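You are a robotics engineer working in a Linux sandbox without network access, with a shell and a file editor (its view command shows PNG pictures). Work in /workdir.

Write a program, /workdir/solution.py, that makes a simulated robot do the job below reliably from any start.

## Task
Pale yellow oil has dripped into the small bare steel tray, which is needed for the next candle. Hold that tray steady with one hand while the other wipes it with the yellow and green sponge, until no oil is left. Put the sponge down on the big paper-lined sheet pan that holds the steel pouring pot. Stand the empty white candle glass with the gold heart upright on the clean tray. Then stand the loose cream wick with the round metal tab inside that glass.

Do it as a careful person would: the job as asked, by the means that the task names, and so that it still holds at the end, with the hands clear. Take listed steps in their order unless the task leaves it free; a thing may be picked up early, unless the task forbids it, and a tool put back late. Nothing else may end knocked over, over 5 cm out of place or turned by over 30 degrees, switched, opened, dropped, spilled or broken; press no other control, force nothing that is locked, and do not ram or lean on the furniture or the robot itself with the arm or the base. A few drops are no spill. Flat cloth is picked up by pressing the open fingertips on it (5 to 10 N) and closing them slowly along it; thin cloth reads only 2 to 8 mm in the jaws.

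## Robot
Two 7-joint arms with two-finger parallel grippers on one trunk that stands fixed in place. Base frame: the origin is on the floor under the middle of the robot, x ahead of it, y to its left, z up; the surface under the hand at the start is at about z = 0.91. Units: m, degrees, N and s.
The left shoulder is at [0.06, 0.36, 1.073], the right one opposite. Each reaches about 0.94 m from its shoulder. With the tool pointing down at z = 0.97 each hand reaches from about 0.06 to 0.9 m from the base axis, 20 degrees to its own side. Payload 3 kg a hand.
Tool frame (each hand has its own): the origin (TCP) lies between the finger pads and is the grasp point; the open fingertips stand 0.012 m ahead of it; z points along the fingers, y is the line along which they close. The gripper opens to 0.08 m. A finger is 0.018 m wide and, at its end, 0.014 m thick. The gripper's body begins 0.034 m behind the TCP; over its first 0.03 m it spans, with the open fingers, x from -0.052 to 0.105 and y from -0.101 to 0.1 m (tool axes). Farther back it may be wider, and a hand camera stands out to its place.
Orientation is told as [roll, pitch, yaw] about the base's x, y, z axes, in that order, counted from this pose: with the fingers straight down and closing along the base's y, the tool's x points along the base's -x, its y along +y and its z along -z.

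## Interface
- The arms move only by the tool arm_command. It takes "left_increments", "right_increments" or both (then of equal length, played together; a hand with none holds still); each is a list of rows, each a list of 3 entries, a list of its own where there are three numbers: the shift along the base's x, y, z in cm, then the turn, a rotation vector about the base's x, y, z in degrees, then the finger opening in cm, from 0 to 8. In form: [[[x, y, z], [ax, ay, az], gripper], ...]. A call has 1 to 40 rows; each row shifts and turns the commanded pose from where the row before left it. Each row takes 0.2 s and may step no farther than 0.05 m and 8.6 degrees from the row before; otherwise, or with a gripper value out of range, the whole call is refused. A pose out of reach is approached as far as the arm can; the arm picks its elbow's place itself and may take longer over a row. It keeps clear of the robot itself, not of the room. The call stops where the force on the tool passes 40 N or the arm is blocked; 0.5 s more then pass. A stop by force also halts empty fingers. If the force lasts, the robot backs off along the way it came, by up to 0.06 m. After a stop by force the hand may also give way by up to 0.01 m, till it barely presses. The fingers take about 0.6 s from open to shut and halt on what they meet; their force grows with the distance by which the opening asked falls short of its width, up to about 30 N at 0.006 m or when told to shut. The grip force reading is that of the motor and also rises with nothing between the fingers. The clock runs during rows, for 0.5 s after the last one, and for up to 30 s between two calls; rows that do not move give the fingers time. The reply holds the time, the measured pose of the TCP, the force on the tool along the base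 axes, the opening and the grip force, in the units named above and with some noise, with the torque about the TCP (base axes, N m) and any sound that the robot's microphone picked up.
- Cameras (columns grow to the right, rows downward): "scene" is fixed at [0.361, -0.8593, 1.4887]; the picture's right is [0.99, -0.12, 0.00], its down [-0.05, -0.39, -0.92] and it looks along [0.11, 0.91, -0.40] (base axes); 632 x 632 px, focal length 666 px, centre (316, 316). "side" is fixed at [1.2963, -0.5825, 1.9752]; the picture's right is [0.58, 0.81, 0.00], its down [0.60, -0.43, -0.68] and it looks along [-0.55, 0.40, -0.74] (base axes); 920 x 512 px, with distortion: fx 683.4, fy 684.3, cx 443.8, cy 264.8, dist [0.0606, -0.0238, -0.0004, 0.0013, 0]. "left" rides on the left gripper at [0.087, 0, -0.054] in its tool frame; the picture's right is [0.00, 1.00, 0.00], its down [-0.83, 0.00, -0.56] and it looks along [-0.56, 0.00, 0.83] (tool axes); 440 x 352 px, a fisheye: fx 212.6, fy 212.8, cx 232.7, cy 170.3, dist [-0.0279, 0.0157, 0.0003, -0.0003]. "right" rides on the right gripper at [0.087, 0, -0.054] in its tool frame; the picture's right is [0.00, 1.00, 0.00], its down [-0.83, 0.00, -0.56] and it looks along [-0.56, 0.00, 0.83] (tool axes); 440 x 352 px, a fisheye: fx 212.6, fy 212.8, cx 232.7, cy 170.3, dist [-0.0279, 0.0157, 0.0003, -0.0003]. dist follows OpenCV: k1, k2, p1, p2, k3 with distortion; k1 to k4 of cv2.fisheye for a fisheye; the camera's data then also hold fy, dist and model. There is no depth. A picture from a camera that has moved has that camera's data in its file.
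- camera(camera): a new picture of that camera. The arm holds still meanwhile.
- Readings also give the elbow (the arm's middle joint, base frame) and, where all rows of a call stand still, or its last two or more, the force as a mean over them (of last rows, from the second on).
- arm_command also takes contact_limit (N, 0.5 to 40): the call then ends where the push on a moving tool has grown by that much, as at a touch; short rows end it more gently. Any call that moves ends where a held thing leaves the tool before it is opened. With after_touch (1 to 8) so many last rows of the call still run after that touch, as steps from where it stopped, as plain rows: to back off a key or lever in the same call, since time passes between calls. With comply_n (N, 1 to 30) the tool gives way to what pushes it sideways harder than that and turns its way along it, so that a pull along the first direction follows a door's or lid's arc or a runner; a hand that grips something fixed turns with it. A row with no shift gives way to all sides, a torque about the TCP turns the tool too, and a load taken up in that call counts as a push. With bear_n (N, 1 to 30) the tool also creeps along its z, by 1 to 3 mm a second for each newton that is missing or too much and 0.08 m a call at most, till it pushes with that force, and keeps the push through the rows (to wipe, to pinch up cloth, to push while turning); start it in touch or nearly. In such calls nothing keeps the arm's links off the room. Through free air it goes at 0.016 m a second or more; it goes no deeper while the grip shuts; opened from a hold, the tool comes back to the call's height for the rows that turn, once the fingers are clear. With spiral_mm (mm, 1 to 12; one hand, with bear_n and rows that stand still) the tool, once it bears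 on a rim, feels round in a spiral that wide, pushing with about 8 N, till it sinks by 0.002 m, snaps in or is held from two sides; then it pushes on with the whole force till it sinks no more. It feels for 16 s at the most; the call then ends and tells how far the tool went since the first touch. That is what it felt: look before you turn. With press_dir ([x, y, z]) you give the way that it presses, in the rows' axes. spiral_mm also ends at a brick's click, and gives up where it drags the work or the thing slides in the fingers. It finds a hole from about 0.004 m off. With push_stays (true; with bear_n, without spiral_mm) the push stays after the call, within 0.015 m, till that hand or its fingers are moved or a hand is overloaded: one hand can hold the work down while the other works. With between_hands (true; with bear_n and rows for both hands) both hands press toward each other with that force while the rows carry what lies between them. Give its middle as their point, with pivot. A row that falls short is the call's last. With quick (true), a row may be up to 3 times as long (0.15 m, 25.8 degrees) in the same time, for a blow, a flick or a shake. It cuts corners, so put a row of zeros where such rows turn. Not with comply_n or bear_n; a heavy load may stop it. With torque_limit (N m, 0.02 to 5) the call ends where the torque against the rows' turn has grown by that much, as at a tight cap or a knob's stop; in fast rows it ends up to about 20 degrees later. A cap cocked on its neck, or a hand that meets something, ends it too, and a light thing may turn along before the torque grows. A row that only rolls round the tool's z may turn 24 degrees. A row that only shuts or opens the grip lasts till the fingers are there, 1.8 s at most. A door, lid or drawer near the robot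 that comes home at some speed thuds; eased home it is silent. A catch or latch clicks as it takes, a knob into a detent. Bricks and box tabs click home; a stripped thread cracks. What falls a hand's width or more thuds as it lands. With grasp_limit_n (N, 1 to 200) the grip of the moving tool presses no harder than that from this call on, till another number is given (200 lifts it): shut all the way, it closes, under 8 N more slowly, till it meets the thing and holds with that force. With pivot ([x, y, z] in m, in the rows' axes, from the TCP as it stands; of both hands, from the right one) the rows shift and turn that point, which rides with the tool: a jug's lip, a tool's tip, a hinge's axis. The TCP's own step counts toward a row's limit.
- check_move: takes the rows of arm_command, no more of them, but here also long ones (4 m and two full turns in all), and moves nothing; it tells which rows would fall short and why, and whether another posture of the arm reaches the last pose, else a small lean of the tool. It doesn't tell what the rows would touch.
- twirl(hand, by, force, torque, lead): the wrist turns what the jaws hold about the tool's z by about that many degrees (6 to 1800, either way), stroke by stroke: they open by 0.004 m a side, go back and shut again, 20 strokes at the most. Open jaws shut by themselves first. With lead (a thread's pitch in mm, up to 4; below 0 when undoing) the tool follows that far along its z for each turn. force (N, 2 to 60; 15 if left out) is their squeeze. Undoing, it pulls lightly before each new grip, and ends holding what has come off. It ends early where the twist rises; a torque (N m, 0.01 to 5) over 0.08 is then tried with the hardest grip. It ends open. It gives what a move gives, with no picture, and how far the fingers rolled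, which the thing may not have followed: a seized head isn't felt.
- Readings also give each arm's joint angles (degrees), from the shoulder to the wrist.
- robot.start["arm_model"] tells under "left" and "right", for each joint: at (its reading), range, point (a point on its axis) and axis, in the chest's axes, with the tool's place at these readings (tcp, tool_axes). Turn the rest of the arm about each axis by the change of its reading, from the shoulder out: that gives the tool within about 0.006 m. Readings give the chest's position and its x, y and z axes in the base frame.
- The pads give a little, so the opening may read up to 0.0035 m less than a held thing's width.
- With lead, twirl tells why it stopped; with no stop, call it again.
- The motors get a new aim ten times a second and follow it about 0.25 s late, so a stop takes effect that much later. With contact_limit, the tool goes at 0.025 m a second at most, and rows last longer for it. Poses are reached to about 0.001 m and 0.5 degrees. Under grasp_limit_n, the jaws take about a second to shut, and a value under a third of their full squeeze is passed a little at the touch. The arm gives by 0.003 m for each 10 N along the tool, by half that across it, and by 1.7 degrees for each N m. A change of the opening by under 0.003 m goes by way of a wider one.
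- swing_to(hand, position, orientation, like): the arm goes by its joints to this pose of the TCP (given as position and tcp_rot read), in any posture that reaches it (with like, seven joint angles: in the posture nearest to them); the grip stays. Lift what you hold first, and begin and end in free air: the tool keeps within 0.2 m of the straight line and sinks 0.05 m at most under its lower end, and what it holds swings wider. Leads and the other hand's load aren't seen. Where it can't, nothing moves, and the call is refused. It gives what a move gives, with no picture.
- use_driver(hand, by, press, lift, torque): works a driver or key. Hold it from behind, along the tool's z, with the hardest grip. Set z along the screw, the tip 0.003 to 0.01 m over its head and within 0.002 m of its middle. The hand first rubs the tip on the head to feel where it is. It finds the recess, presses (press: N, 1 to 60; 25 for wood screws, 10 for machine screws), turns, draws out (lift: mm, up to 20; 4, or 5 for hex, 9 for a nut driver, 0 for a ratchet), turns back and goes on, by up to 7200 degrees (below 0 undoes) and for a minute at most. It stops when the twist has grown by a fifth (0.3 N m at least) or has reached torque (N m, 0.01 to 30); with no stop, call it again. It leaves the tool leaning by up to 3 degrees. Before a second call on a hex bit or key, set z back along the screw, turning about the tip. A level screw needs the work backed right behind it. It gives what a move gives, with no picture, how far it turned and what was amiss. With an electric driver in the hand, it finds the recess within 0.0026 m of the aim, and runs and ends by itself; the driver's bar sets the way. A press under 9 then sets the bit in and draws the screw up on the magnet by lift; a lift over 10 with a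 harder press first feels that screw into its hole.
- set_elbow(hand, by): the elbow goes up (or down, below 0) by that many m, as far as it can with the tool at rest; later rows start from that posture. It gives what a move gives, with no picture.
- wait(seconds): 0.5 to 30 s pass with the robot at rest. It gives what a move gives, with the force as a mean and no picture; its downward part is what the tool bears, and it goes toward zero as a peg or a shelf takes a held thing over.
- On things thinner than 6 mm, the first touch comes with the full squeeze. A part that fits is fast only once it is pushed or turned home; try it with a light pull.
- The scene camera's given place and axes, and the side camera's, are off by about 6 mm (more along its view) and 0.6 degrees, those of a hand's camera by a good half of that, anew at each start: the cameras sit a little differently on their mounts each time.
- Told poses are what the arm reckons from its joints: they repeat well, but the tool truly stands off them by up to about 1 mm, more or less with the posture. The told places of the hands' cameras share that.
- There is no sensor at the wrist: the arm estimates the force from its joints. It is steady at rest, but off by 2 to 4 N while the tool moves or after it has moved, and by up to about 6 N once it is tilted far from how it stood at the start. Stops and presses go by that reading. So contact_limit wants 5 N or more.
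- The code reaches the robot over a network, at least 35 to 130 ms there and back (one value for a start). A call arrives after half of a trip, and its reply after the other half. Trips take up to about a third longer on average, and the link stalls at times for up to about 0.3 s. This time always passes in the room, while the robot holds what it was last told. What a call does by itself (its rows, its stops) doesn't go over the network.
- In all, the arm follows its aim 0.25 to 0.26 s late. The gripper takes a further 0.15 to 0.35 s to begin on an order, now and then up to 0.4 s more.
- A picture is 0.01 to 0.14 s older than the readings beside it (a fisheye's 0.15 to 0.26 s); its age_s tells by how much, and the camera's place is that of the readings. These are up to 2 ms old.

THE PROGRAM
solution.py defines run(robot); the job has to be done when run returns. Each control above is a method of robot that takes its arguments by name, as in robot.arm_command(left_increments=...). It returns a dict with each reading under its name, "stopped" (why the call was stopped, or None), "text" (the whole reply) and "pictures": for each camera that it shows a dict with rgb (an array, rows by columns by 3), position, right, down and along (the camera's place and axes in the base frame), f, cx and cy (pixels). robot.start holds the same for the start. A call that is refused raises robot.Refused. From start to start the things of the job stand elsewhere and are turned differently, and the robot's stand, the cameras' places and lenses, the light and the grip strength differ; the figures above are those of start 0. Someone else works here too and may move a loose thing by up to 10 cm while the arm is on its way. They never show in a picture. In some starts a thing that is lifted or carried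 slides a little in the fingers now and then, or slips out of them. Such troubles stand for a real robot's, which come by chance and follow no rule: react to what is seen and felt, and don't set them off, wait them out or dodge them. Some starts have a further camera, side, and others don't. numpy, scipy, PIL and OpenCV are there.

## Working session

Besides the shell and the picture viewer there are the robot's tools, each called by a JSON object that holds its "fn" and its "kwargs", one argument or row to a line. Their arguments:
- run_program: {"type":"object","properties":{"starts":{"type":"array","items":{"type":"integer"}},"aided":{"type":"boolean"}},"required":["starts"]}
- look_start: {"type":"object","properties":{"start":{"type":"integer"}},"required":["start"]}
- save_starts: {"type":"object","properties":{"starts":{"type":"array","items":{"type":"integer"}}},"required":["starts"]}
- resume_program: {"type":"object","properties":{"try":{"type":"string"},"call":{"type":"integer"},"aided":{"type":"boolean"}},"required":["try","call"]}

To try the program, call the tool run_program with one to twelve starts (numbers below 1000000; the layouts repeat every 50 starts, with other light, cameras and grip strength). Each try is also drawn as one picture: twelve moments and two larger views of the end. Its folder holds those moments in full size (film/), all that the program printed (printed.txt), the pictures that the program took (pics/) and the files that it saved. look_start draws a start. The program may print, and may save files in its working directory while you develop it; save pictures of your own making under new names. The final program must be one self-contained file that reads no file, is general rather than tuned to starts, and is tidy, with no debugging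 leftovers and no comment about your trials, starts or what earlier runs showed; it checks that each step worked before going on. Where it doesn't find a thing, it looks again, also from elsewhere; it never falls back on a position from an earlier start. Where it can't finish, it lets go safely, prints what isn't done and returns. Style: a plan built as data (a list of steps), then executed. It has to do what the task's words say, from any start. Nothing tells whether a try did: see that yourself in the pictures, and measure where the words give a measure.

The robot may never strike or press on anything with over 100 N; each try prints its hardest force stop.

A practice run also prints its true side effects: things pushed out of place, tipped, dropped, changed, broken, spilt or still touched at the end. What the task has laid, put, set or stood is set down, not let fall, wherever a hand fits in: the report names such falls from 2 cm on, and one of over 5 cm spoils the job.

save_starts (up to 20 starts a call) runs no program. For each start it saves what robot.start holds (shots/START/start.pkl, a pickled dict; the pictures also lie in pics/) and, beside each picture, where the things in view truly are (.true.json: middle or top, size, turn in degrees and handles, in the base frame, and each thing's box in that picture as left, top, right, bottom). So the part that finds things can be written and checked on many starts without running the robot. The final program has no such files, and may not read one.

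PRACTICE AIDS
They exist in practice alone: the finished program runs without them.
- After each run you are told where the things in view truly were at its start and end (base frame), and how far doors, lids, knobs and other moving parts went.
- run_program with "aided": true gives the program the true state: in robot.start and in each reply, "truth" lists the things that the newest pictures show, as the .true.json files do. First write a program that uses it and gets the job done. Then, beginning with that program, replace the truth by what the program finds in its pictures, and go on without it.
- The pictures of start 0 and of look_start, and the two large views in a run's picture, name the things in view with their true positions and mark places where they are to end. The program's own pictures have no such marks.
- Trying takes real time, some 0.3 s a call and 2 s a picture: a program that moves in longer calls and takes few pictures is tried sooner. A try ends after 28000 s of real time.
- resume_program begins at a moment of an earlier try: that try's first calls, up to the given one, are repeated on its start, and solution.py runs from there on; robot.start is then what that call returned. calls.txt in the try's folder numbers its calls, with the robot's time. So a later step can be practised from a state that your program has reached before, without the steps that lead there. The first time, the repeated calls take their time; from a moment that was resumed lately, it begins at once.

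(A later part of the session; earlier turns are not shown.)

View /tmp/m0.png

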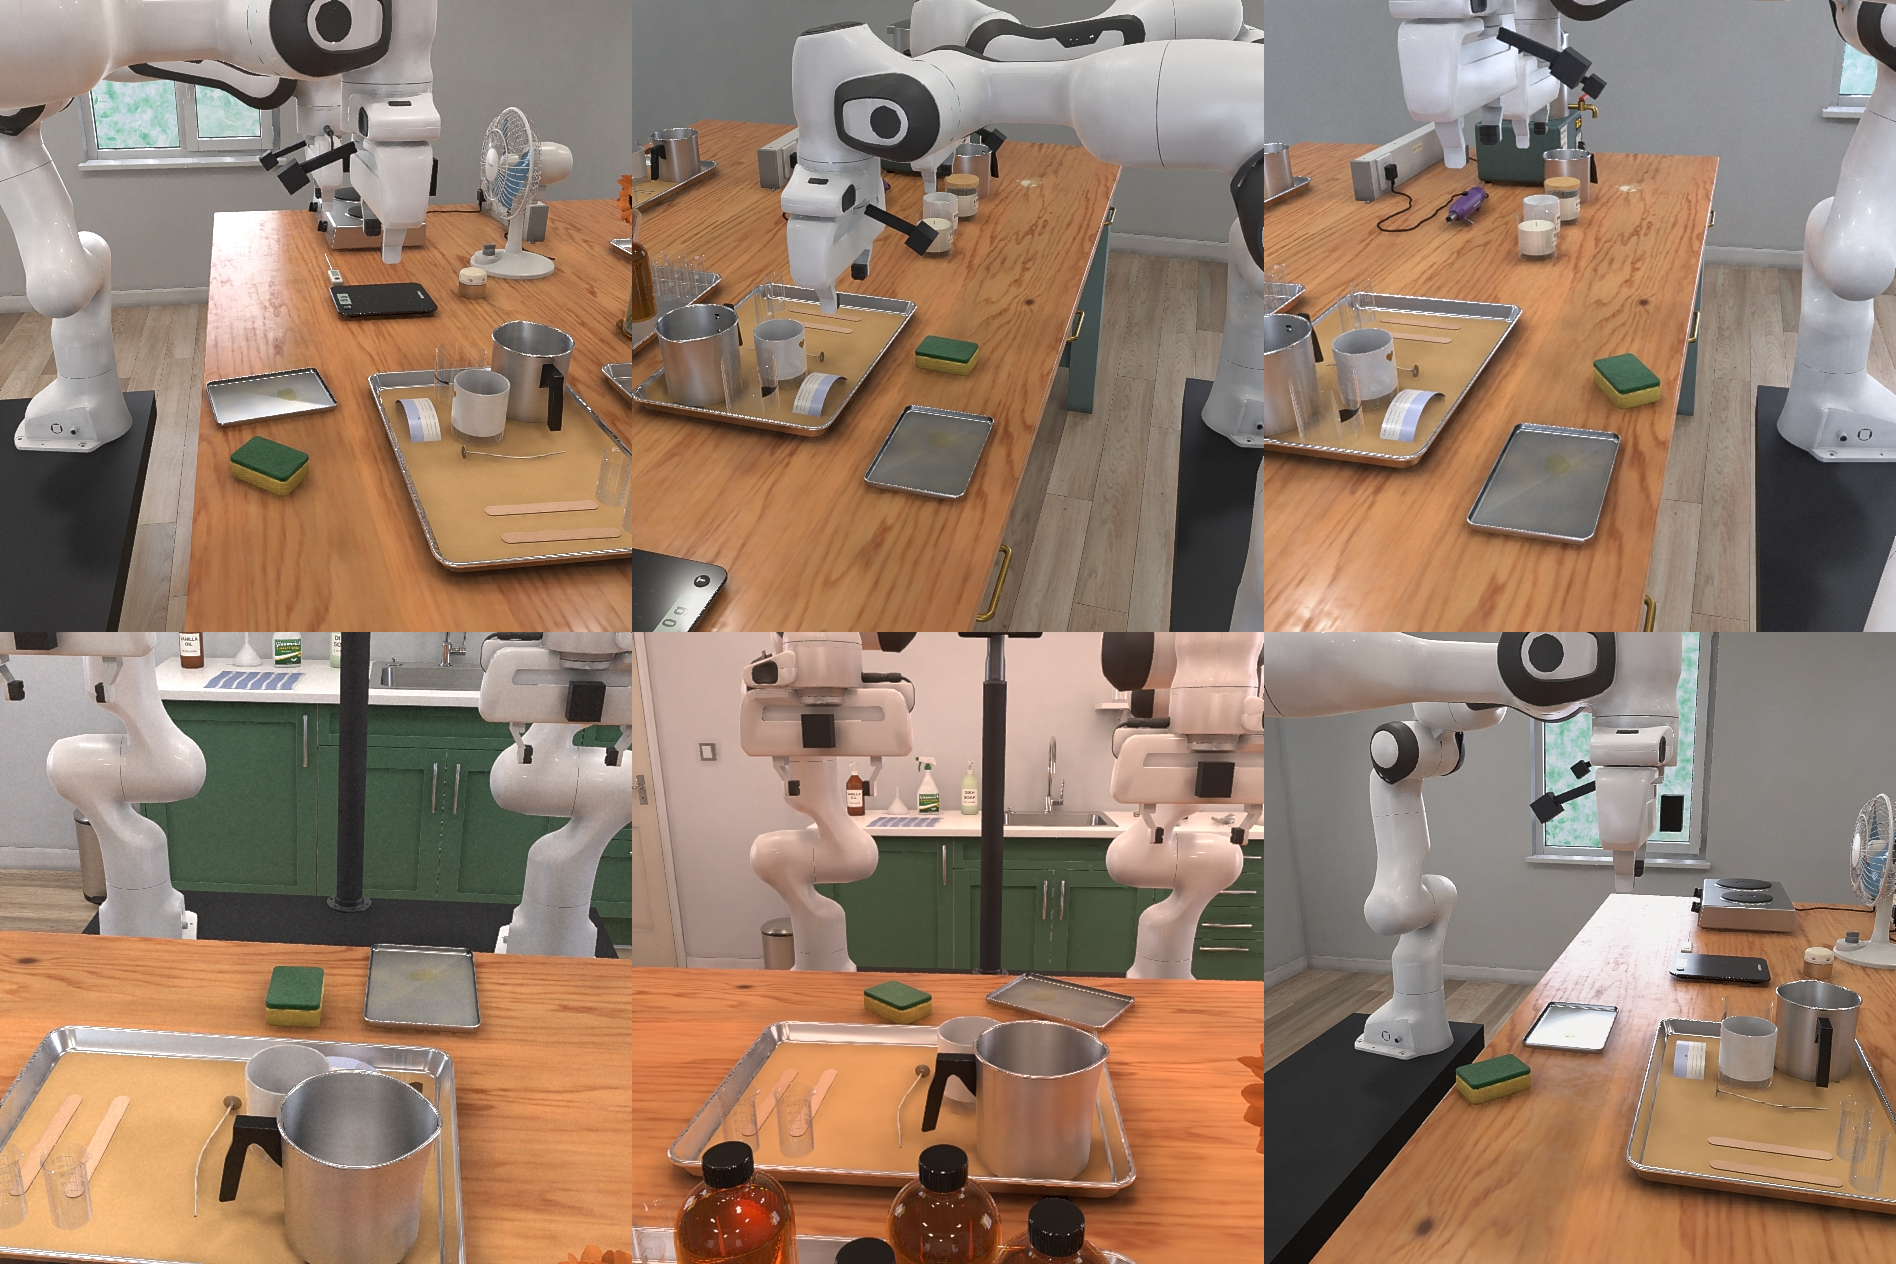

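```bash
cd /workdir; cat > summ.py <<'E'
import json,pickle,glob,os,sys
import numpy as np
def truth(s):
    T={}
    for f in glob.glob(f'shots/{s}/pics/*.true.json'):
        for t in json.load(open(f))['things']:
            k=(t['name'],tuple(t.get('centre',t.get('top'))))
            T[k]=t
    return list(T.values())
if __name__=='__main__':
  names=set()
  for s in sorted(int(os.path.basename(d)) for d in glob.glob('shots/*')):
    st=pickle.load(open(f'shots/{s}/start.pkl','rb'))
    T=truth(s)
    g=lambda n:[t for t in T if t['name']==n and 'centre' in t]
    names|={t['name'] for t in T}
    sp=g('sponge')[0]; c=np.array(sp['corners']); e=[c[1]-c[0],c[2]-c[1]]; e=max(e,key=lambda v:np.linalg.norm(v[:2]))
    print(s,'side' in st['pictures'],'tray',g('drip tray')[0]['centre'][:2],g('drip tray')[0]['yaw'],'sp',sp['centre'][:2],round(np.degrees(np.arctan2(e[1],e[0]))%180),'gl',[t['centre'][:2] for t in g('candle glass')][:2],'wick',[(t['centre'][:2],t['yaw']) for t in g('tabbed wick')])
  print(names)
E
python3 summ.py
python3 - <<'E'
import cv2,numpy as np
ims=[np.hstack([cv2.imread(f'/workdir/shots/{s}/pics/000_{c}.png') for c in ('right','left')]) for s in range(0,8)]
cv2.imwrite(f'/tmp/m0.png',np.vstack([np.hstack(ims[i:i+2]) for i in range(0,8,2)]))
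E
```

```text
0 True tray [0.406, 0.135] 9.0 sp [0.394, -0.073] 141 gl [[0.716, -0.009], [0.718, 0.093]] wick [([0.749, -0.077], -91.0)]
1 True tray [0.52, 0.13] -90.0 sp [0.569, -0.128] 176 gl [[0.816, -0.009], [0.818, 0.093]] wick [([0.849, -0.077], -91.0)]
2 True tray [0.42, 0.08] -90.0 sp [0.364, -0.146] 125 gl [[0.716, -0.059]] wick [([0.749, -0.127], -91.0)]
3 True tray [0.452, 0.125] 179.0 sp [0.511, -0.031] 1 gl [[0.766, -0.009], [0.768, 0.093]] wick [([0.799, -0.077], -91.0)]
4 True tray [0.415, 0.118] -122.0 sp [0.465, -0.134] 49 gl [[0.716, -0.009], [0.718, 0.093]] wick [([0.749, -0.077], -91.0)]
5 True tray [0.47, 0.13] -90.0 sp [0.402, -0.112] 45 gl [[0.766, -0.009], [0.768, 0.093]] wick [([0.799, -0.077], -91.0)]
6 True tray [0.423, 0.095] 157.0 sp [0.403, -0.249] 100 gl [[0.716, -0.059], [0.718, 0.043]] wick [([0.749, -0.127], -91.0)]
7 True tray [0.472, 0.196] -173.0 sp [0.41, -0.086] 160 gl [[0.766, 0.041]] wick [([0.799, -0.027], -91.0)]
8 True tray [0.462, 0.078] -108.0 sp [0.538, -0.232] 122 gl [[0.766, -0.059], [0.768, 0.043]] wick [([0.799, -0.127], -91.0)]
9 True tray [0.538, 0.128] -5.0 sp [0.426, -0.095] 3 gl [[0.816, -0.009], [0.818, 0.093]] wick [([0.849, -0.077], -91.0)]
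10 True tray [0.47, 0.13] -90.0 sp [0.481, -0.039] 142 gl [[0.766, -0.009], [0.768, 0.093]] wick [([0.799, -0.077], -91.0)]
11 True tray [0.52, 0.18] -90.0 sp [0.481, -0.128] 29 gl [[0.816, 0.041]] wick [([0.849, -0.027], -91.0)]
12 True tray [0.47, 0.18] -90.0 sp [0.438, -0.128] 87 gl [[0.766, 0.041], [0.768, 0.143]] wick [([0.799, -0.027], -91.0)]
13 True tray [0.52, 0.13] -90.0 sp [0.453, -0.045] 155 gl [[0.816, -0.009]] wick [([0.849, -0.077], -91.0)]
14 True tray [0.47, 0.08] -90.0 sp [0.434, -0.251] 76 gl [[0.766, -0.059], [0.768, 0.043]] wick [([0.799, -0.127], -91.0)]
15 True tray [0.486, 0.172] 126.0 sp [0.452, -0.108] 129 gl [[0.766, 0.041], [0.768, 0.143]] wick [([0.799, -0.027], -91.0)]
16 True tray [0.429, 0.136] 62.0 sp [0.348, -0.085] 101 gl [[0.716, -0.009], [0.718, 0.093]] wick [([0.749, -0.077], -91.0)]
17 True tray [0.476, 0.137] -97.0 sp [0.466, -0.141] 124 gl [[0.766, -0.009], [0.768, 0.093]] wick [([0.799, -0.077], -91.0)]
18 True tray [0.42, 0.13] -90.0 sp [0.466, -0.197] 109 gl [[0.716, -0.009], [0.718, 0.093]] wick [([0.749, -0.077], -91.0)]
19 True tray [0.483, 0.122] 174.0 sp [0.437, -0.108] 69 gl [[0.766, -0.009], [0.768, 0.093]] wick [([0.799, -0.077], -91.0)]
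20 True tray [0.412, 0.148] -31.0 sp [0.435, -0.075] 135 gl [[0.716, -0.009], [0.718, 0.093]] wick [([0.749, -0.077], -91.0)]
21 True tray [0.47, 0.18] -90.0 sp [0.469, 0.017] 158 gl [[0.766, 0.041], [0.768, 0.143]] wick [([0.799, -0.027], -91.0)]
22 True tray [0.42, 0.18] -90.0 sp [0.344, -0.037] 21 gl [[0.716, 0.041], [0.718, 0.143]] wick [([0.749, -0.027], -91.0)]
23 True tray [0.489, 0.079] -64.0 sp [0.536, -0.179] 109 gl [[0.766, -0.059], [0.768, 0.043]] wick [([0.799, -0.127], -91.0)]
24 True tray [0.517, 0.149] -173.0 sp [0.447, -0.192] 12 gl [[0.816, -0.009], [0.818, 0.093]] wick [([0.849, -0.077], -91.0)]
25 True tray [0.47, 0.13] -90.0 sp [0.482, -0.15] 75 gl [[0.766, -0.009], [0.768, 0.093]] wick [([0.799, -0.077], -91.0)]
26 True tray [0.41, 0.095] 150.0 sp [0.352, -0.125] 14 gl [[0.716, -0.059], [0.718, 0.043]] wick [([0.749, -0.127], -91.0)]
27 True tray [0.433, 0.14] 14.0 sp [0.394, -0.207] 56 gl [[0.716, -0.009], [0.718, 0.093]] wick [([0.749, -0.077], -91.0)]
28 True tray [0.454, 0.12] 126.0 sp [0.467, -0.154] 83 gl [[0.766, -0.009], [0.768, 0.093]] wick [([0.799, -0.077], -91.0)]
29 True tray [0.42, 0.18] -90.0 sp [0.447, -0.005] 149 gl [[0.716, 0.041], [0.718, 0.143]] wick [([0.749, -0.027], -91.0)]
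{'sponge', 'pouring pot', 'kitchen scale', 'label drawer', 'kitchen scale tare button', 'sheet pan', 'fig candle', 'curled label strip', 'tabbed wick', 'parchment liner', 'front sheet pan', 'beaker', 'candle glass', 'stirring stick', 'drip tray'}
```

View /tmp/m0.png

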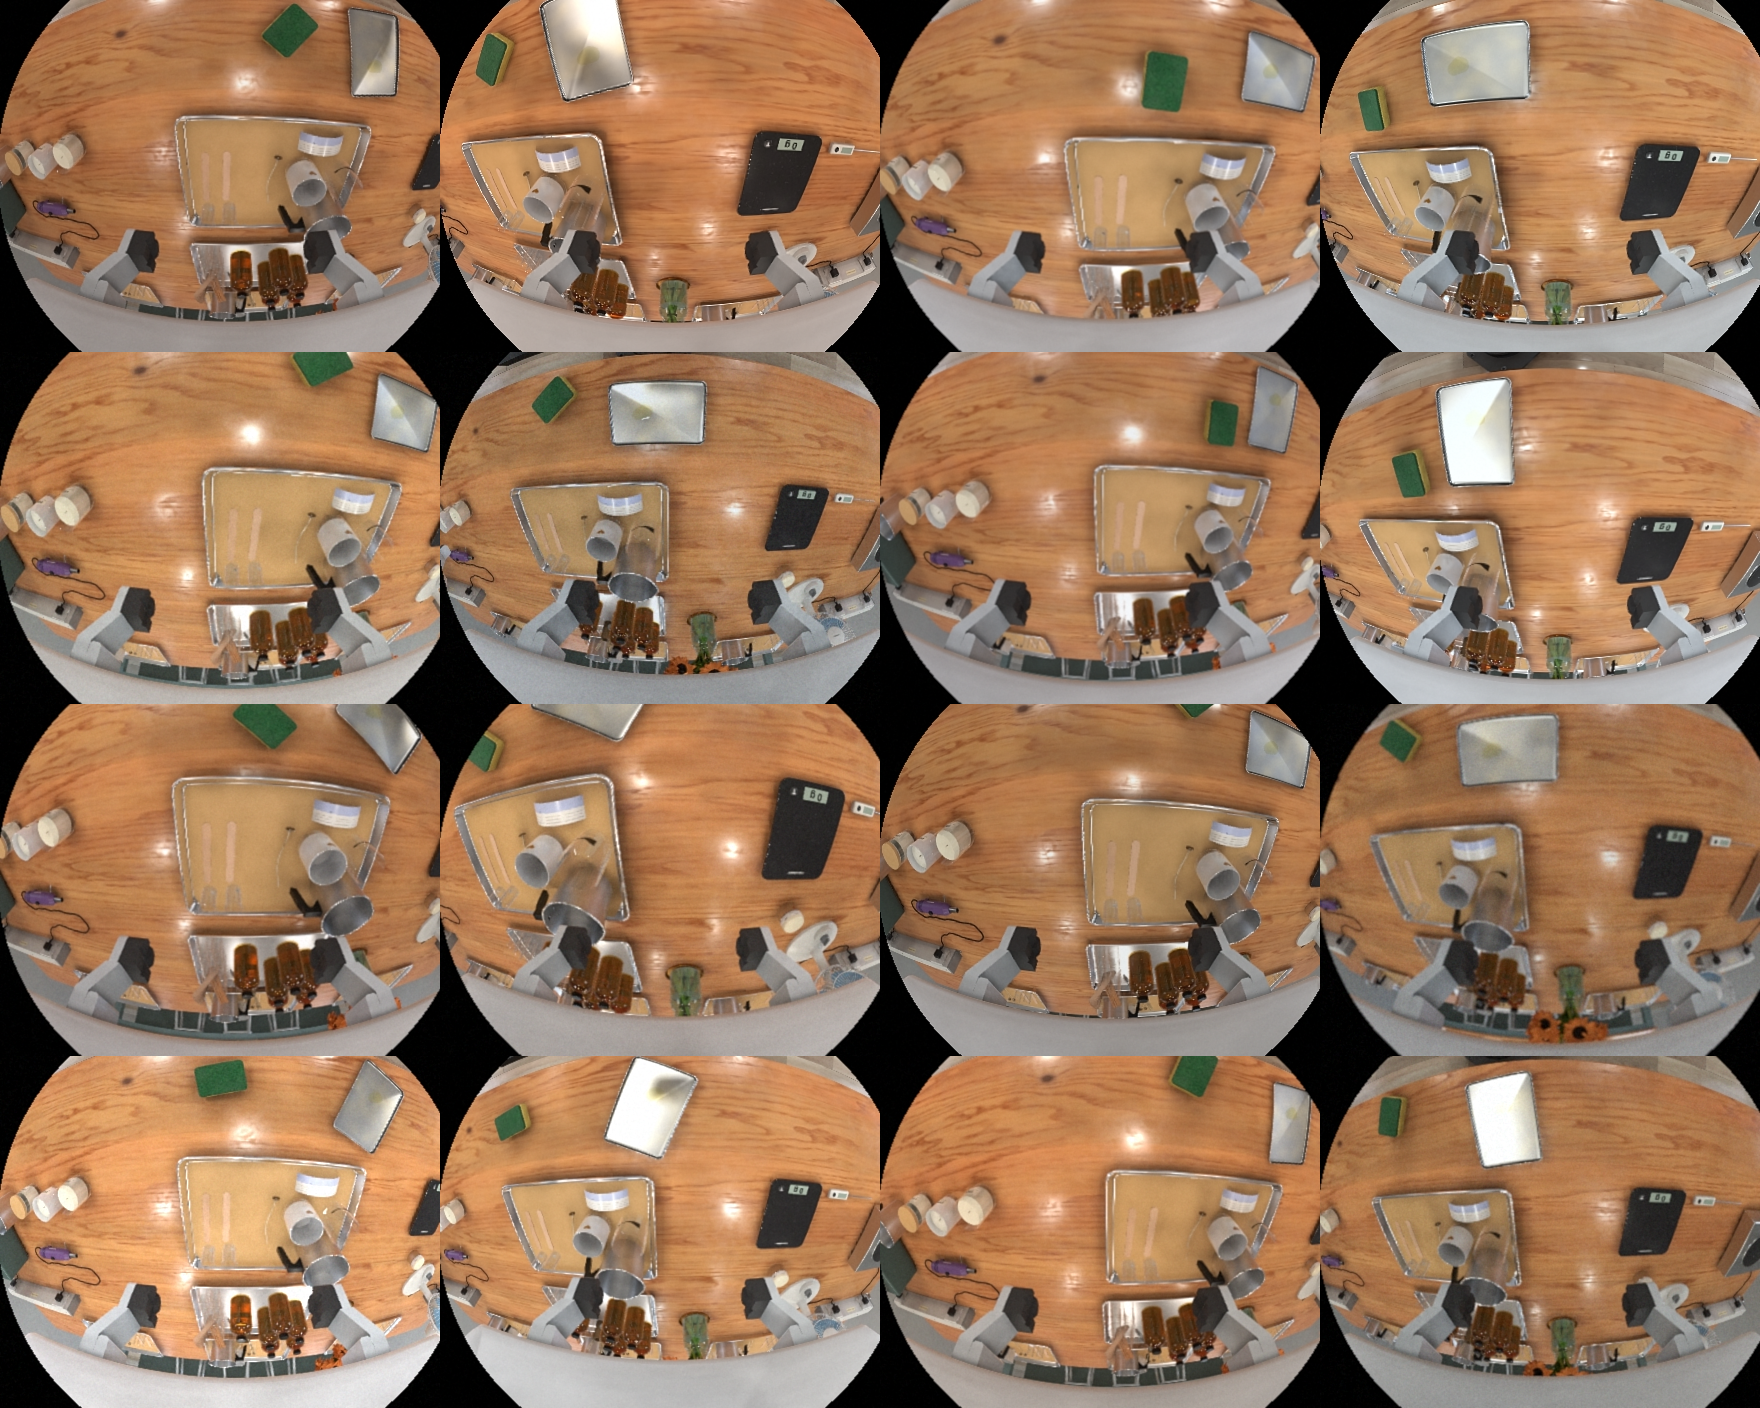

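```bash
mkdir -p /workdir/dev && cd /workdir && cat > dev/base.py <<'E'
import math
import numpy as np
import cv2
from scipy.spatial.transform import Rotation as Rot

DOWN = np.diag([-1.0, 1.0, -1.0])
def rot(axis, deg):
    a = np.asarray(axis, float)
    return Rot.from_rotvec(a / np.linalg.norm(a) * math.radians(deg)).as_matrix()
def tool(yaw=0.0, pitch=0.0, roll=0.0):
    return Rot.from_euler('xyz', [roll, pitch, yaw], degrees=True).as_matrix() @ DOWN

class Cam:
    def __init__(s, p):
        s.rgb = p.get('rgb'); s.pos = np.array(p['position'], float)
        s.R = np.array([p['right'], p['down'], p['along']], float)
        s.f = np.array([p['f'], p.get('fy', p['f'])]); s.c = np.array([p['cx'], p['cy']])
        s.model = p.get('model'); s.k = np.array(p.get('dist', [0]*5), float)
    def project(s, P):
        q = (np.asarray(P, float) - s.pos) @ s.R.T
        if s.model == 'fisheye':
            r = np.hypot(q[..., 0], q[..., 1]) + 1e-12
            t = np.arctan2(r, q[..., 2]); t2 = t*t; k = s.k
            d = t*(1+t2*(k[0]+t2*(k[1]+t2*(k[2]+t2*k[3]))))
            return q[..., :2]*(d/r)[..., None]*s.f + s.c
        x = q[..., 0]/q[..., 2]; y = q[..., 1]/q[..., 2]; r2 = x*x+y*y; k = s.k
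        g = 1+r2*(k[0]+r2*(k[1]+r2*k[4]))
        return np.stack([x*g+2*k[2]*x*y+k[3]*(r2+2*x*x), y*g+k[2]*(r2+2*y*y)+2*k[3]*x*y], -1)*s.f+s.c
    def ray(s, uv):
        m = (np.asarray(uv, float)-s.c)/s.f
        if s.model == 'fisheye':
            d = np.hypot(m[..., 0], m[..., 1])+1e-12; t = d.copy(); k = s.k
            for _ in range(8):
                t2 = t*t; t = d/(1+t2*(k[0]+t2*(k[1]+t2*(k[2]+t2*k[3]))))
            q = np.concatenate([m*(np.sin(t)/d)[..., None], np.cos(t)[..., None]], -1)
        else:
            u = cv2.undistortPoints(m.reshape(-1,1,2), np.eye(3), s.k).reshape(m.shape)
            q = np.concatenate([u, np.ones(u.shape[:-1]+(1,))], -1); q /= np.linalg.norm(q, axis=-1, keepdims=True)
        return q @ s.R
    def plane(s, uv, z):
        d = s.ray(uv); return s.pos + d*((z-s.pos[2])/d[..., 2])[..., None]
    def ortho(s, x0, x1, y0, y1, z, res):
        X, Y = np.meshgrid(np.arange(x0, x1, res), np.arange(y0, y1, res), indexing='ij')
        uv = s.project(np.stack([X, Y, np.full_like(X, z)], -1)).astype(np.float32)
        return cv2.remap(s.rgb, uv[..., 0], uv[..., 1], cv2.INTER_CUBIC)

class Bot:
    def __init__(s, robot):
        s.r = robot; s.last = robot.start; s.n = 0
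        s.grip = {h: min(0.08, robot.start[h+'_grip_width']+0.0002) for h in ('left', 'right')}
    def pos(s, h): return np.array(s.last[h+'_position'], float)
    def R(s, h):
        r, p, y = s.last[h+'_tcp_rot']; return tool(y, p, r)
    def rows(s, h, p, R, grip, n=None, v=0.04, w=8.0):
        dp = np.zeros(3) if p is None else np.asarray(p)-s.pos(h)
        dr = np.zeros(3) if R is None else np.degrees(Rot.from_matrix(R @ s.R(h).T).as_rotvec())
        m = max(1, math.ceil(np.linalg.norm(dp)/v), math.ceil(np.linalg.norm(dr)/w))
        if grip is not None: s.grip[h] = grip
        n = max(n or 1, m)
        return [[(dp*100/n).tolist(), (dr/n).tolist(), s.grip[h]*100]]*n
    def go(s, h, p=None, R=None, grip=None, v=0.04, w=8.0, n=None, **kw):
        rows = s.rows(h, p, R, grip, n, v, w)
        for i in range(0, len(rows), 40):
            s.last = s.r.arm_command(**{h+'_increments': rows[i:i+40]}, **kw)
        s.say(h, p); return s.last
    def say(s, h, p=None):
        L = s.last
        print(h[0], 't', L['time_s'], L[h+'_position'], L[h+'_tcp_rot'], 'err', None if p is None else round(float(np.linalg.norm(s.pos(h)-p)), 4), 'F', L[h+'_wrist_force'], 'w', L[h+'_grip_width'], L[h+'_finger_force'], 'q', L[h+'_joint angles'], L['stopped'] or '')
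    def pic(s, c):
        r = s.r.camera(camera=c); s.lastpic = r
        return Cam(r['pictures'][c])
def thing(T, name):
    return [t for t in T if t['name'] == name and 'centre' in t]
E
cat > dev/e1.py <<'E'
def run(robot):
    b = Bot(robot); T = robot.start['truth']
    print([t['name'] for t in T])
    w = np.array(thing(T, 'tabbed wick')[0]['centre'])
    tr = np.array(thing(T, 'drip tray')[0]['centre'])
    r = b.go('left', [0.45, 0.40, 1.25]); print(r['text'], list(r['pictures']), list(r))
    b.go('right', [w[0]-0.02, w[1], 1.12], tool(0)); b.pic('right'); print(b.lastpic['text'], list(b.lastpic))
    b.go('right', [w[0]-0.0, w[1]-0.03, 1.10], tool(0, 30)); b.pic('right')
    b.go('right', [w[0]-0.06, w[1]-0.075, 1.00], tool(0, 0)); b.pic('right')
    b.go('right', [w[0]-0.06, w[1]-0.10, 1.08], tool(0, 0))
    b.go('right', [w[0]-0.02, w[1]-0.09, 1.08], tool(80, 0)); b.pic('right')
    b.go('right', [w[0]-0.02, w[1]-0.10, 1.02], tool(80, -20)); b.pic('right')
    b.go('right', [w[0]-0.1, w[1]-0.10, 1.15], tool(0, 0))
    b.go('right', [tr[0]+0.02, tr[1], 1.05], tool(0, 15)); b.pic('right')
    b.go('right', [0.5, -0.15, 1.15], tool(0, 0)); b.pic('scene'); b.pic('side')
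    b.go('left', [0.5, 0.15, 1.15], tool(-90, -56)); b.pic('left')
    b.go('right', [0.5, -0.15, 1.15], tool(-90, 0)); b.pic('left')
    b.go('right', [0.5, -0.15, 1.15], tool(90, 0)); b.pic('left')
E
cat dev/base.py dev/e1.py > solution.py
```

```text
(no output)
```

{"fn": "run_program", "kwargs": {
  "starts": [0],
  "aided": true
}}

```text
start 0: the program ran to its end; ended at 33 s after 24 calls; force stops 0; side effects: none; picture: runs/003_start0/film.png
truly, at the start (base frame, m): sponge middle [0.394, -0.073, 0.926]; drip tray middle [0.406, 0.135, 0.915], turned 9.0 degrees; front sheet pan top [0.735, -0.074, 0.912], turned -91.0 degrees; candle glass middle [0.716, -0.009, 0.956], turned -91.0 degrees; drip tray top [0.406, 0.138, 0.912], turned 9.0 degrees; tabbed wick middle [0.749, -0.077, 0.918], turned -91.0 degrees; kitchen scale tare button middle [0.594, 0.465, 0.929], slid to -0.0 (shut 0.0, open 0.002); candle glass middle [0.718, 0.093, 0.956], turned -91.0 degrees; curled label strip middle [0.632, 0.031, 0.927], turned -91.0 degrees; kitchen scale middle [0.68, 0.52, 0.919], turned -90.0 degrees; stirring stick middle [0.738, -0.193, 0.914], turned -2.0 degrees; stirring stick middle [0.74, -0.244, 0.914], turned -3.0 degrees; sheet pan middle [0.735, -0.074, 0.923], turned -91.0 degrees; parchment liner middle [0.743, -0.074, 0.914], its own corners [[0.59, 0.137, 0.913], [0.585, -0.281, 0.913], [0.889, -0.263, 0.932], [0.893, 0.111, 0.93]], 100% lying open
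truly, at the end (base frame, m): sponge middle [0.394, -0.073, 0.926]; drip tray middle [0.406, 0.135, 0.915], turned 9.0 degrees; front sheet pan top [0.735, -0.074, 0.912], turned -91.0 degrees; candle glass middle [0.716, -0.009, 0.956], turned -91.0 degrees; drip tray top [0.406, 0.138, 0.912], turned 9.0 degrees; tabbed wick middle [0.749, -0.077, 0.918], turned -91.0 degrees; curled label strip middle [0.632, 0.031, 0.927], turned -91.0 degrees; candle glass middle [0.718, 0.093, 0.956], turned -91.0 degrees; stirring stick middle [0.738, -0.193, 0.914], turned -2.0 degrees; sheet pan middle [0.735, -0.074, 0.923], turned -91.0 degrees; parchment liner middle [0.743, -0.074, 0.914], its own corners [[0.59, 0.137, 0.913], [0.585, -0.281, 0.913], [0.889, -0.263, 0.932], [0.893, 0.111, 0.93]], 100% lying open; stirring stick middle [0.74, -0.244, 0.914], turned -3.0 degrees; pouring pot middle [0.819, 0.03, 0.972], turned 89.0 degrees; beaker middle [0.834, -0.186, 0.947], turned 95.0 degrees; kitchen scale tare button middle [0.594, 0.465, 0.929], slid to -0.0 (shut 0.0, open 0.002); beaker middle [0.838, -0.243, 0.947], turned 95.0 degrees
truly, parts that move: kitchen scale tare button slides from 0 (shut) to 2 (open) mm: -0 at the start, -0 to -0 on the way, -0 at the end; thermometer key slides from 0 (shut) to 2 (open) mm: -0 at the start, -0 to -0 on the way, -0 at the end
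ight_finger_force: 0.0
right_joint angles: [14.5, -10.9, 6.3, 99.8, 1.2, 91.1, 20.8]
right_elbow: [0.0779, -0.346, 1.399]
left joints allow a turn about the tool's z of: [270.0, -190.0]
chest position: [0.0001, -0.0001, 1.0729]
chest axes: [[1.0, 0.0, -0.0001], [0.0, 1.0, 0.0001], [0.0001, -0.0001, 1.0]] [] ['stopped', 'text', 'time_s', 'left_position', 'left_tcp_rot', 'left_wrist_force', 'left_moment', 'left_grip_width', 'left_finger_force', 'left_joint angles', 'left_elbow', 'right_position', 'right_tcp_rot', 'right_wrist_force', 'right_moment', 'right_grip_width', 'right_finger_force', 'right_joint angles', 'right_elbow', "left joints allow a turn about the tool's z of", 'chest position', 'chest axes', 'truth', 'pictures']
r t 4.4 [0.7296, -0.0766, 1.1203] [0.0, 0.0, 0.0] err 0.0008 F [-2.5, 0.2, -3.2] w 0.0799 0.1 q [18.2, 35.1, 7.5, 60.9, -4.3, 84.2, 24.9] 
taken ['stopped', 'text', 'taken', 'truth', 'pictures']
r t 5.7 [0.7348, -0.0863, 1.1138] [0.1, 8.8, 0.0] err 0.0286 F [-1.7, -0.2, -1.9] w 0.0799 0.2 q [18.2, 50.6, 7.7, 33.8, -2.4, 103.8, 23.1] 
r t 8.3 [0.6902, -0.1513, 0.9996] [-0.2, 0.2, 0.1] err 0.0014 F [-2.1, 0.3, -1.0] w 0.0799 0.1 q [12.6, 24.0, 6.7, 96.3, -3.2, 60.2, 20.2] 
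r t 9.7 [0.6878, -0.1769, 1.0803] [-0.1, 0.0, -0.4] err 0.0012 F [-1.8, 1.4, -0.9] w 0.0799 0.1 q [10.9, 18.5, 6.3, 92.5, -2.2, 69.2, 18.0] 
r t 13.3 [0.7287, -0.1672, 1.0804] [0.4, 0.0, 80.2] err 0.0005 F [-3.0, 0.2, -2.7] w 0.0799 0.1 q [3.8, 27.9, 16.0, 79.2, -7.5, 74.3, -60.1] 
r t 14.8 [0.7295, -0.1771, 1.0205] [-0.2, -19.9, 79.9] err 0.0007 F [-2.3, 0.7, -2.6] w 0.0799 0.0 q [-6.9, 25.7, 21.6, 95.7, 11.4, 52.9, -74.0] 
r t 17.8 [0.6488, -0.1777, 1.15] [0.2, -0.2, 0.1] err 0.0007 F [-2.2, 0.9, -1.0] w 0.0799 0.1 q [6.9, 10.0, 11.2, 94.4, -1.9, 75.6, 18.3] 
r t 20.4 [0.426, 0.1357, 1.0496] [-0.5, 15.1, 0.2] err 0.0008 F [0.2, -0.2, 0.5] w 0.0799 0.0 q [28.4, 20.5, 25.3, 95.2, 3.2, 75.8, 51.7] 
r t 22.9 [0.5002, -0.1499, 1.1504] [0.4, 0.1, 0.0] err 0.0005 F [-1.4, 0.0, -1.9] w 0.0799 0.0 q [12.3, -13.4, 11.9, 121.4, 3.3, 71.7, 22.9] 
l t 26.4 [0.5, 0.1503, 1.1506] [0.3, -55.8, -90.3] err 0.0007 F [2.1, 0.6, 2.9] w 0.0799 0.0 q [45.5, -21.5, -32.4, 136.8, 52.3, 58.3, -104.3] 
r t 29.6 [0.5003, -0.1497, 1.1501] [0.1, -0.1, -90.2] err 0.0004 F [-1.9, 0.3, -1.8] w 0.0799 0.0 q [3.2, -14.0, 20.4, 121.3, 4.9, 71.8, 111.7] 
r t 32.9 [0.4993, -0.1516, 1.1513] [0.4, -0.1, -148.2] err 0.0022 F [-0.7, 0.8, -3.4] w 0.0799 0.0 q [-95.4, -98.7, 46.1, 113.3, 79.1, 133.3, 118.5]
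```

```bash
cd /workdir/runs/003_start0; ls . pics film; cat calls.txt | head -8; head -c 1500 printed.txt; cat > /workdir/dev/mont.py <<'E'
import sys,cv2,numpy as np
def mont(ims,cols,out='/tmp/m.png',scale=1.0):
    ims=[cv2.imread(i) if isinstance(i,str) else i for i in ims]
    ims=[cv2.resize(i,None,fx=scale,fy=scale,interpolation=cv2.INTER_CUBIC if scale>1 else cv2.INTER_AREA) if scale!=1 else i for i in ims]
    H=max(i.shape[0] for i in ims);W=max(i.shape[1] for i in ims)
    rows=(len(ims)+cols-1)//cols
    M=np.zeros((rows*H,cols*W,3),np.uint8)
    for k,i in enumerate(ims):
        if i.ndim==2:i=np.dstack([i]*3)
        M[k//cols*H:k//cols*H+i.shape[0],k%cols*W:k%cols*W+i.shape[1]]=i
    cv2.imwrite(out,M)
if __name__=='__main__':
    mont(sys.argv[3:],int(sys.argv[1]),scale=float(sys.argv[2]))
E
python3 /workdir/dev/mont.py 3 1.5 $(ls pics/*right.png | tail -6)
```

```text
.:
calls.txt
film
film.png
pics
printed.txt
solution.py

film:
00_0s.png
01_6s.png
02_6s.png
03_13s.png
04_13s.png
05_20s.png
06_20s.png
07_23s.png
08_23s.png
09_30s.png
10_30s.png
11_33s.png

pics:
000_left.json
000_left.png
000_right.json
000_right.png
000_scene.json
000_scene.png
000_side.json
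000_side.png
003_right.json
003_right.png
006_right.json
006_right.png
008_right.json
008_right.png
012_right.json
012_right.png
014_right.json
014_right.png
018_right.json
018_right.png
020_scene.json
020_scene.png
021_side.json
021_side.png
023_left.json
023_left.png
026_left.json
026_left.png
028_left.json
028_left.png
1 1.4 s arm_command
2 4.4 s arm_command
3 4.5 s camera
4 5.7 s arm_command
5 5.8 s camera
6 8.3 s arm_command
7 8.5 s camera
8 9.7 s arm_command
['sponge', 'drip tray', 'front sheet pan', 'candle glass', 'drip tray', 'tabbed wick', 'kitchen scale tare button', 'candle glass', 'curled label strip', 'kitchen scale', 'stirring stick', 'stirring stick', 'sheet pan', 'parchment liner']
l t 1.4 [0.4499, 0.3999, 1.2503] [-0.1, -0.1, -0.1] err 0.0003 F [1.4, -0.5, 2.1] w 0.0799 0.0 q [-0.8, -29.5, -3.8, 121.5, -1.7, 87.8, -4.1] 
time_s: 1.4
left_position: [0.4499, 0.3999, 1.2503]
left_tcp_rot: [-0.1, -0.1, -0.1]
left_wrist_force: [1.4, -0.5, 2.1]
left_moment: [0.14, 0.03, 0.05]
left_grip_width: 0.0799
left_finger_force: 0.0
left_joint angles: [-0.8, -29.5, -3.8, 121.5, -1.7, 87.8, -4.1]
left_elbow: [-0.024, 0.3642, 1.3891]
right_position: [0.5166, -0.1774, 1.2814]
right_tcp_rot: [0.0, 0.0, 0.0]
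right_wrist_force: [0.5, 0.6, -1.4]
right_moment: [-0.21, -0.14, 0.14]
right_grip_width: 0.0799
right_finger_force: 0.0
right_joint angles: [14.5, -10.9, 6.3, 99.8, 1.2, 91.1, 20.8]
right_elbow: [0.0779, -0.346, 1.399]
left joints allow a turn about the tool's z of: [270.0, -190.0]
chest position: [0.0001, -0.0001, 1.0729]
chest axes: [[1.0, 0.0, -0.0001], [0.0, 1.0, 0.0001], [0.0001, -0.0001, 1.0]] [] ['stopped', 'text', 'time_s', 'left_position', 'left_tcp_rot', 'left_wrist_force', 'left_moment', 'left_grip_width', 'left_finger_force', 'left_joint angles', 'left_elbow', 'right_position', 'right_tcp_rot', 'right_wrist_force', 'right_moment', 'right_grip_width', 'right_finger_force', 'right_joint angles', 'right_elbow', "left joints al
```

View /tmp/m.png

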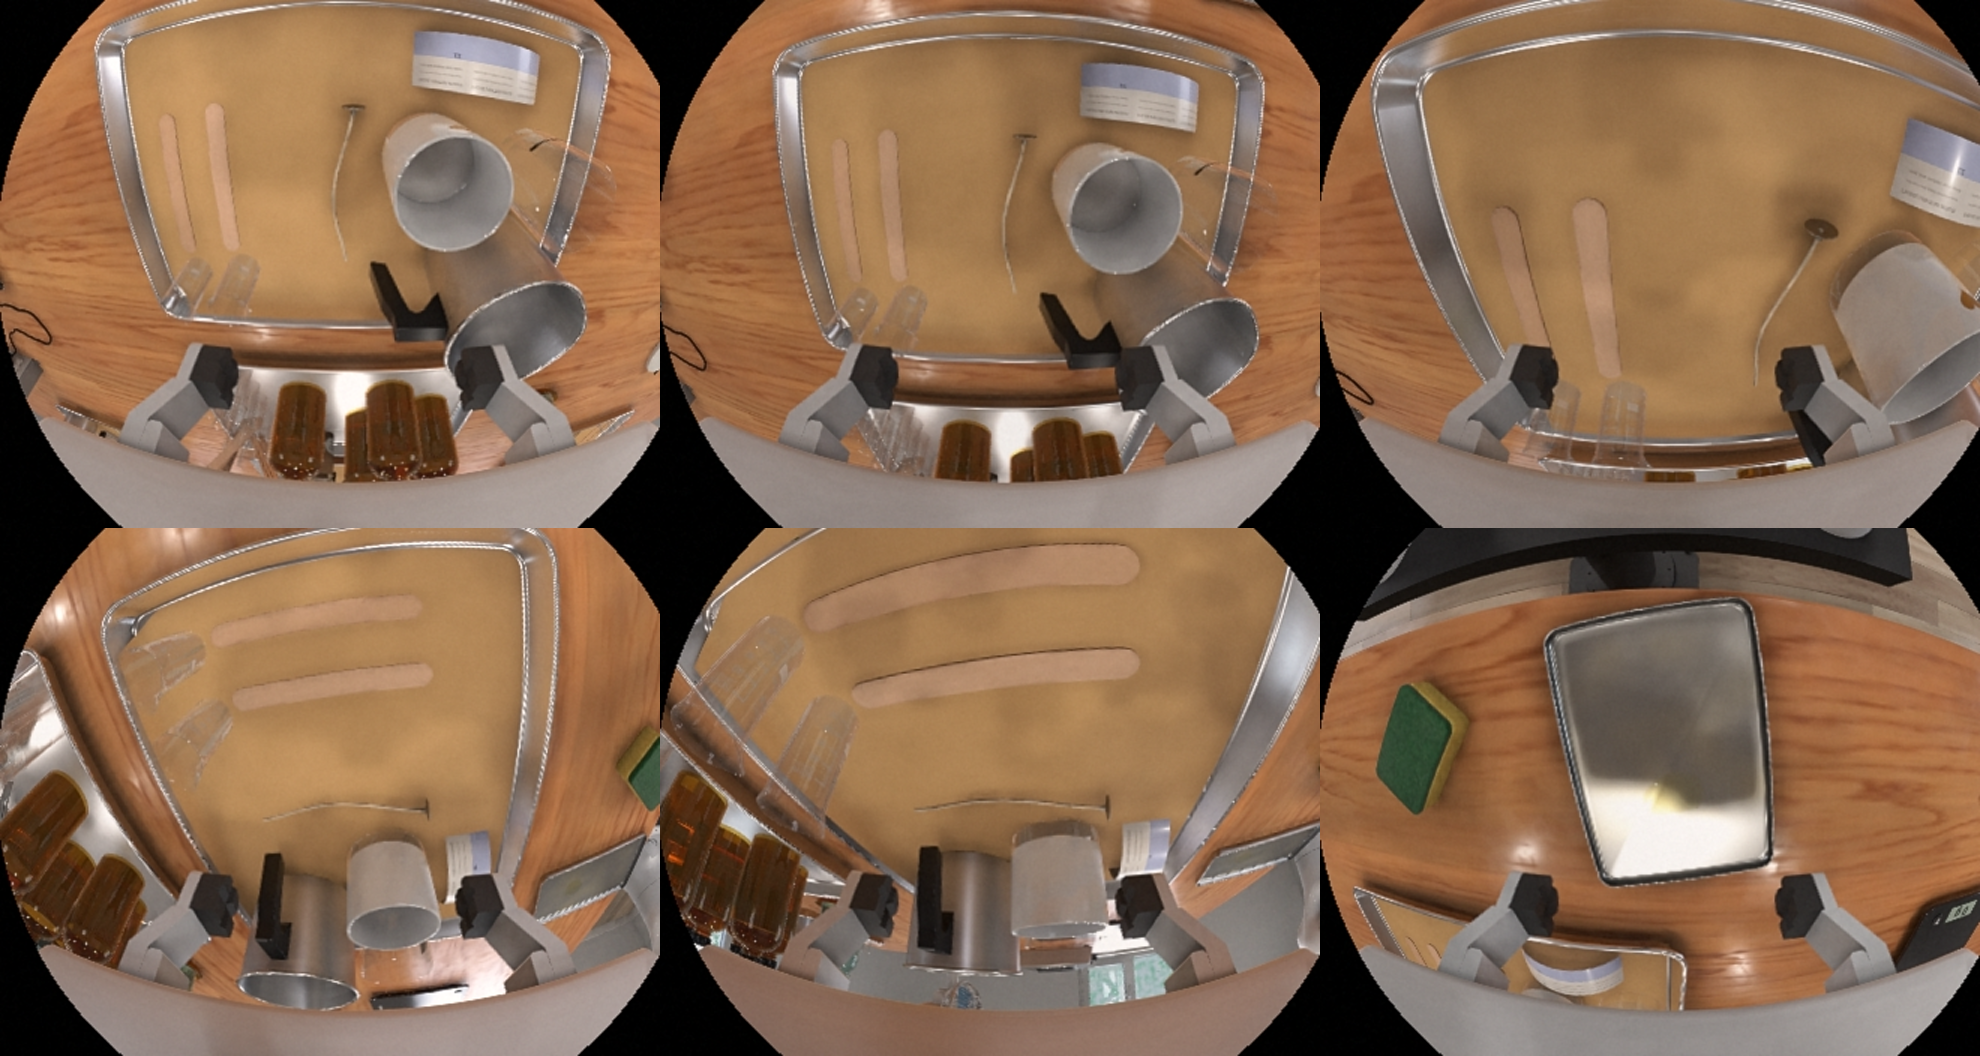

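```bash
cd /workdir; cat > dev/io_.py <<'E'
import json,cv2,numpy as np,sys
sys.path.insert(0,'/workdir/dev')
from mont import mont
def load(path):
    path=path.replace('.png','')
    p=json.load(open(path+'.json')); p['rgb']=cv2.imread(path+'.png')[...,::-1].copy(); return p
E
python3 - <<'E'
import sys; sys.path.insert(0,'/workdir/dev')
from io_ import *; from base import *
c=Cam(load('/workdir/runs/003_start0/pics/020_scene'))
# view on the plane y=tcp
x=np.arange(-0.15,0.10,0.0005); z=np.arange(0.30,-0.03,-0.0005)
X,Z=np.meshgrid(x,z)
uv=c.project(np.stack([0.5002+X,np.full_like(X,-0.15),1.1504+Z],-1)).astype(np.float32)
a=cv2.remap(c.rgb,uv[...,0],uv[...,1],cv2.INTER_CUBIC)[...,::-1].copy()
for v in np.arange(-0.14,0.1,0.02): cv2.putText(a,'%d'%round(v*100),(int((v+0.15)/0.0005)-5,650),0,0.4,(255,0,0)); cv2.line(a,(int((v+0.15)/0.0005),0),(int((v+0.15)/0.0005),630),(255,128,0),1)
for v in np.arange(0,0.3,0.02): cv2.putText(a,'%d'%round(v*100),(0,int((0.3-v)/0.0005)),0,0.4,(255,0,0))
b=cv2.resize(cv2.imread('/workdir/runs/003_start0/pics/023_left.png'),None,fx=1.8,fy=1.8,interpolation=cv2.INTER_CUBIC)
d=cv2.resize(cv2.imread('/workdir/runs/003_start0/pics/026_left.png'),None,fx=1.8,fy=1.8,interpolation=cv2.INTER_CUBIC)
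mont([a,b[:,130:700],d[:,130:700]],3)
E
```

```text
(no output)
```

View /tmp/m.png

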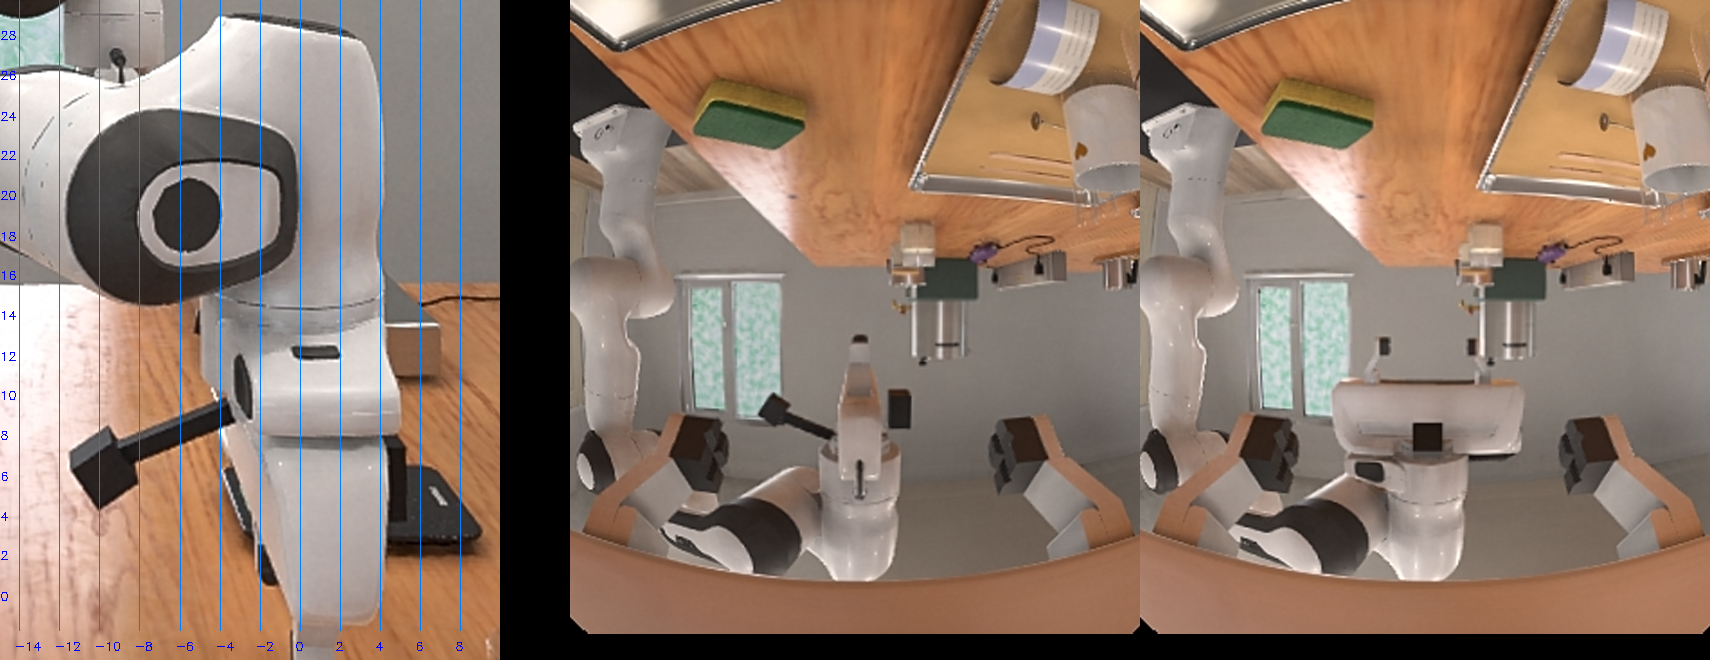

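```bash
cd /workdir; python3 - <<'E'
import sys; sys.path.insert(0,'/workdir/dev')
from io_ import *; from base import *
ims=[]
for n in ['003','008','012','014']:
    c=Cam(load(f'/workdir/runs/003_start0/pics/{n}_right'))
    a=c.ortho(0.655,0.845,-0.11,-0.04,0.918,0.00025)[...,::-1].copy()
    for x in np.arange(0.66,0.845,0.02): cv2.putText(a,'-%.2f'%x,(0,int((x-0.655)/0.00025)+4),0,0.4,(255,0,0))
    for y in np.arange(-0.1,-0.04,0.01): cv2.line(a,(int((y+0.11)/0.00025),0),(int((y+0.11)/0.00025),20),(255,0,0),1)
    ims.append(a)
c=Cam(load(f'/workdir/runs/003_start0/pics/003_right'))
a=c.ortho(0.655,0.845,-0.07,0.06,1.0,0.00025)[...,::-1].copy()
cv2.circle(a,(int((-0.009+0.07)/0.00025),int((0.716-0.655)/0.00025)),160,(0,0,255),1)
cv2.imwrite('/tmp/m.png',np.hstack(ims+[a]))
E
```

```text
(no output)
```

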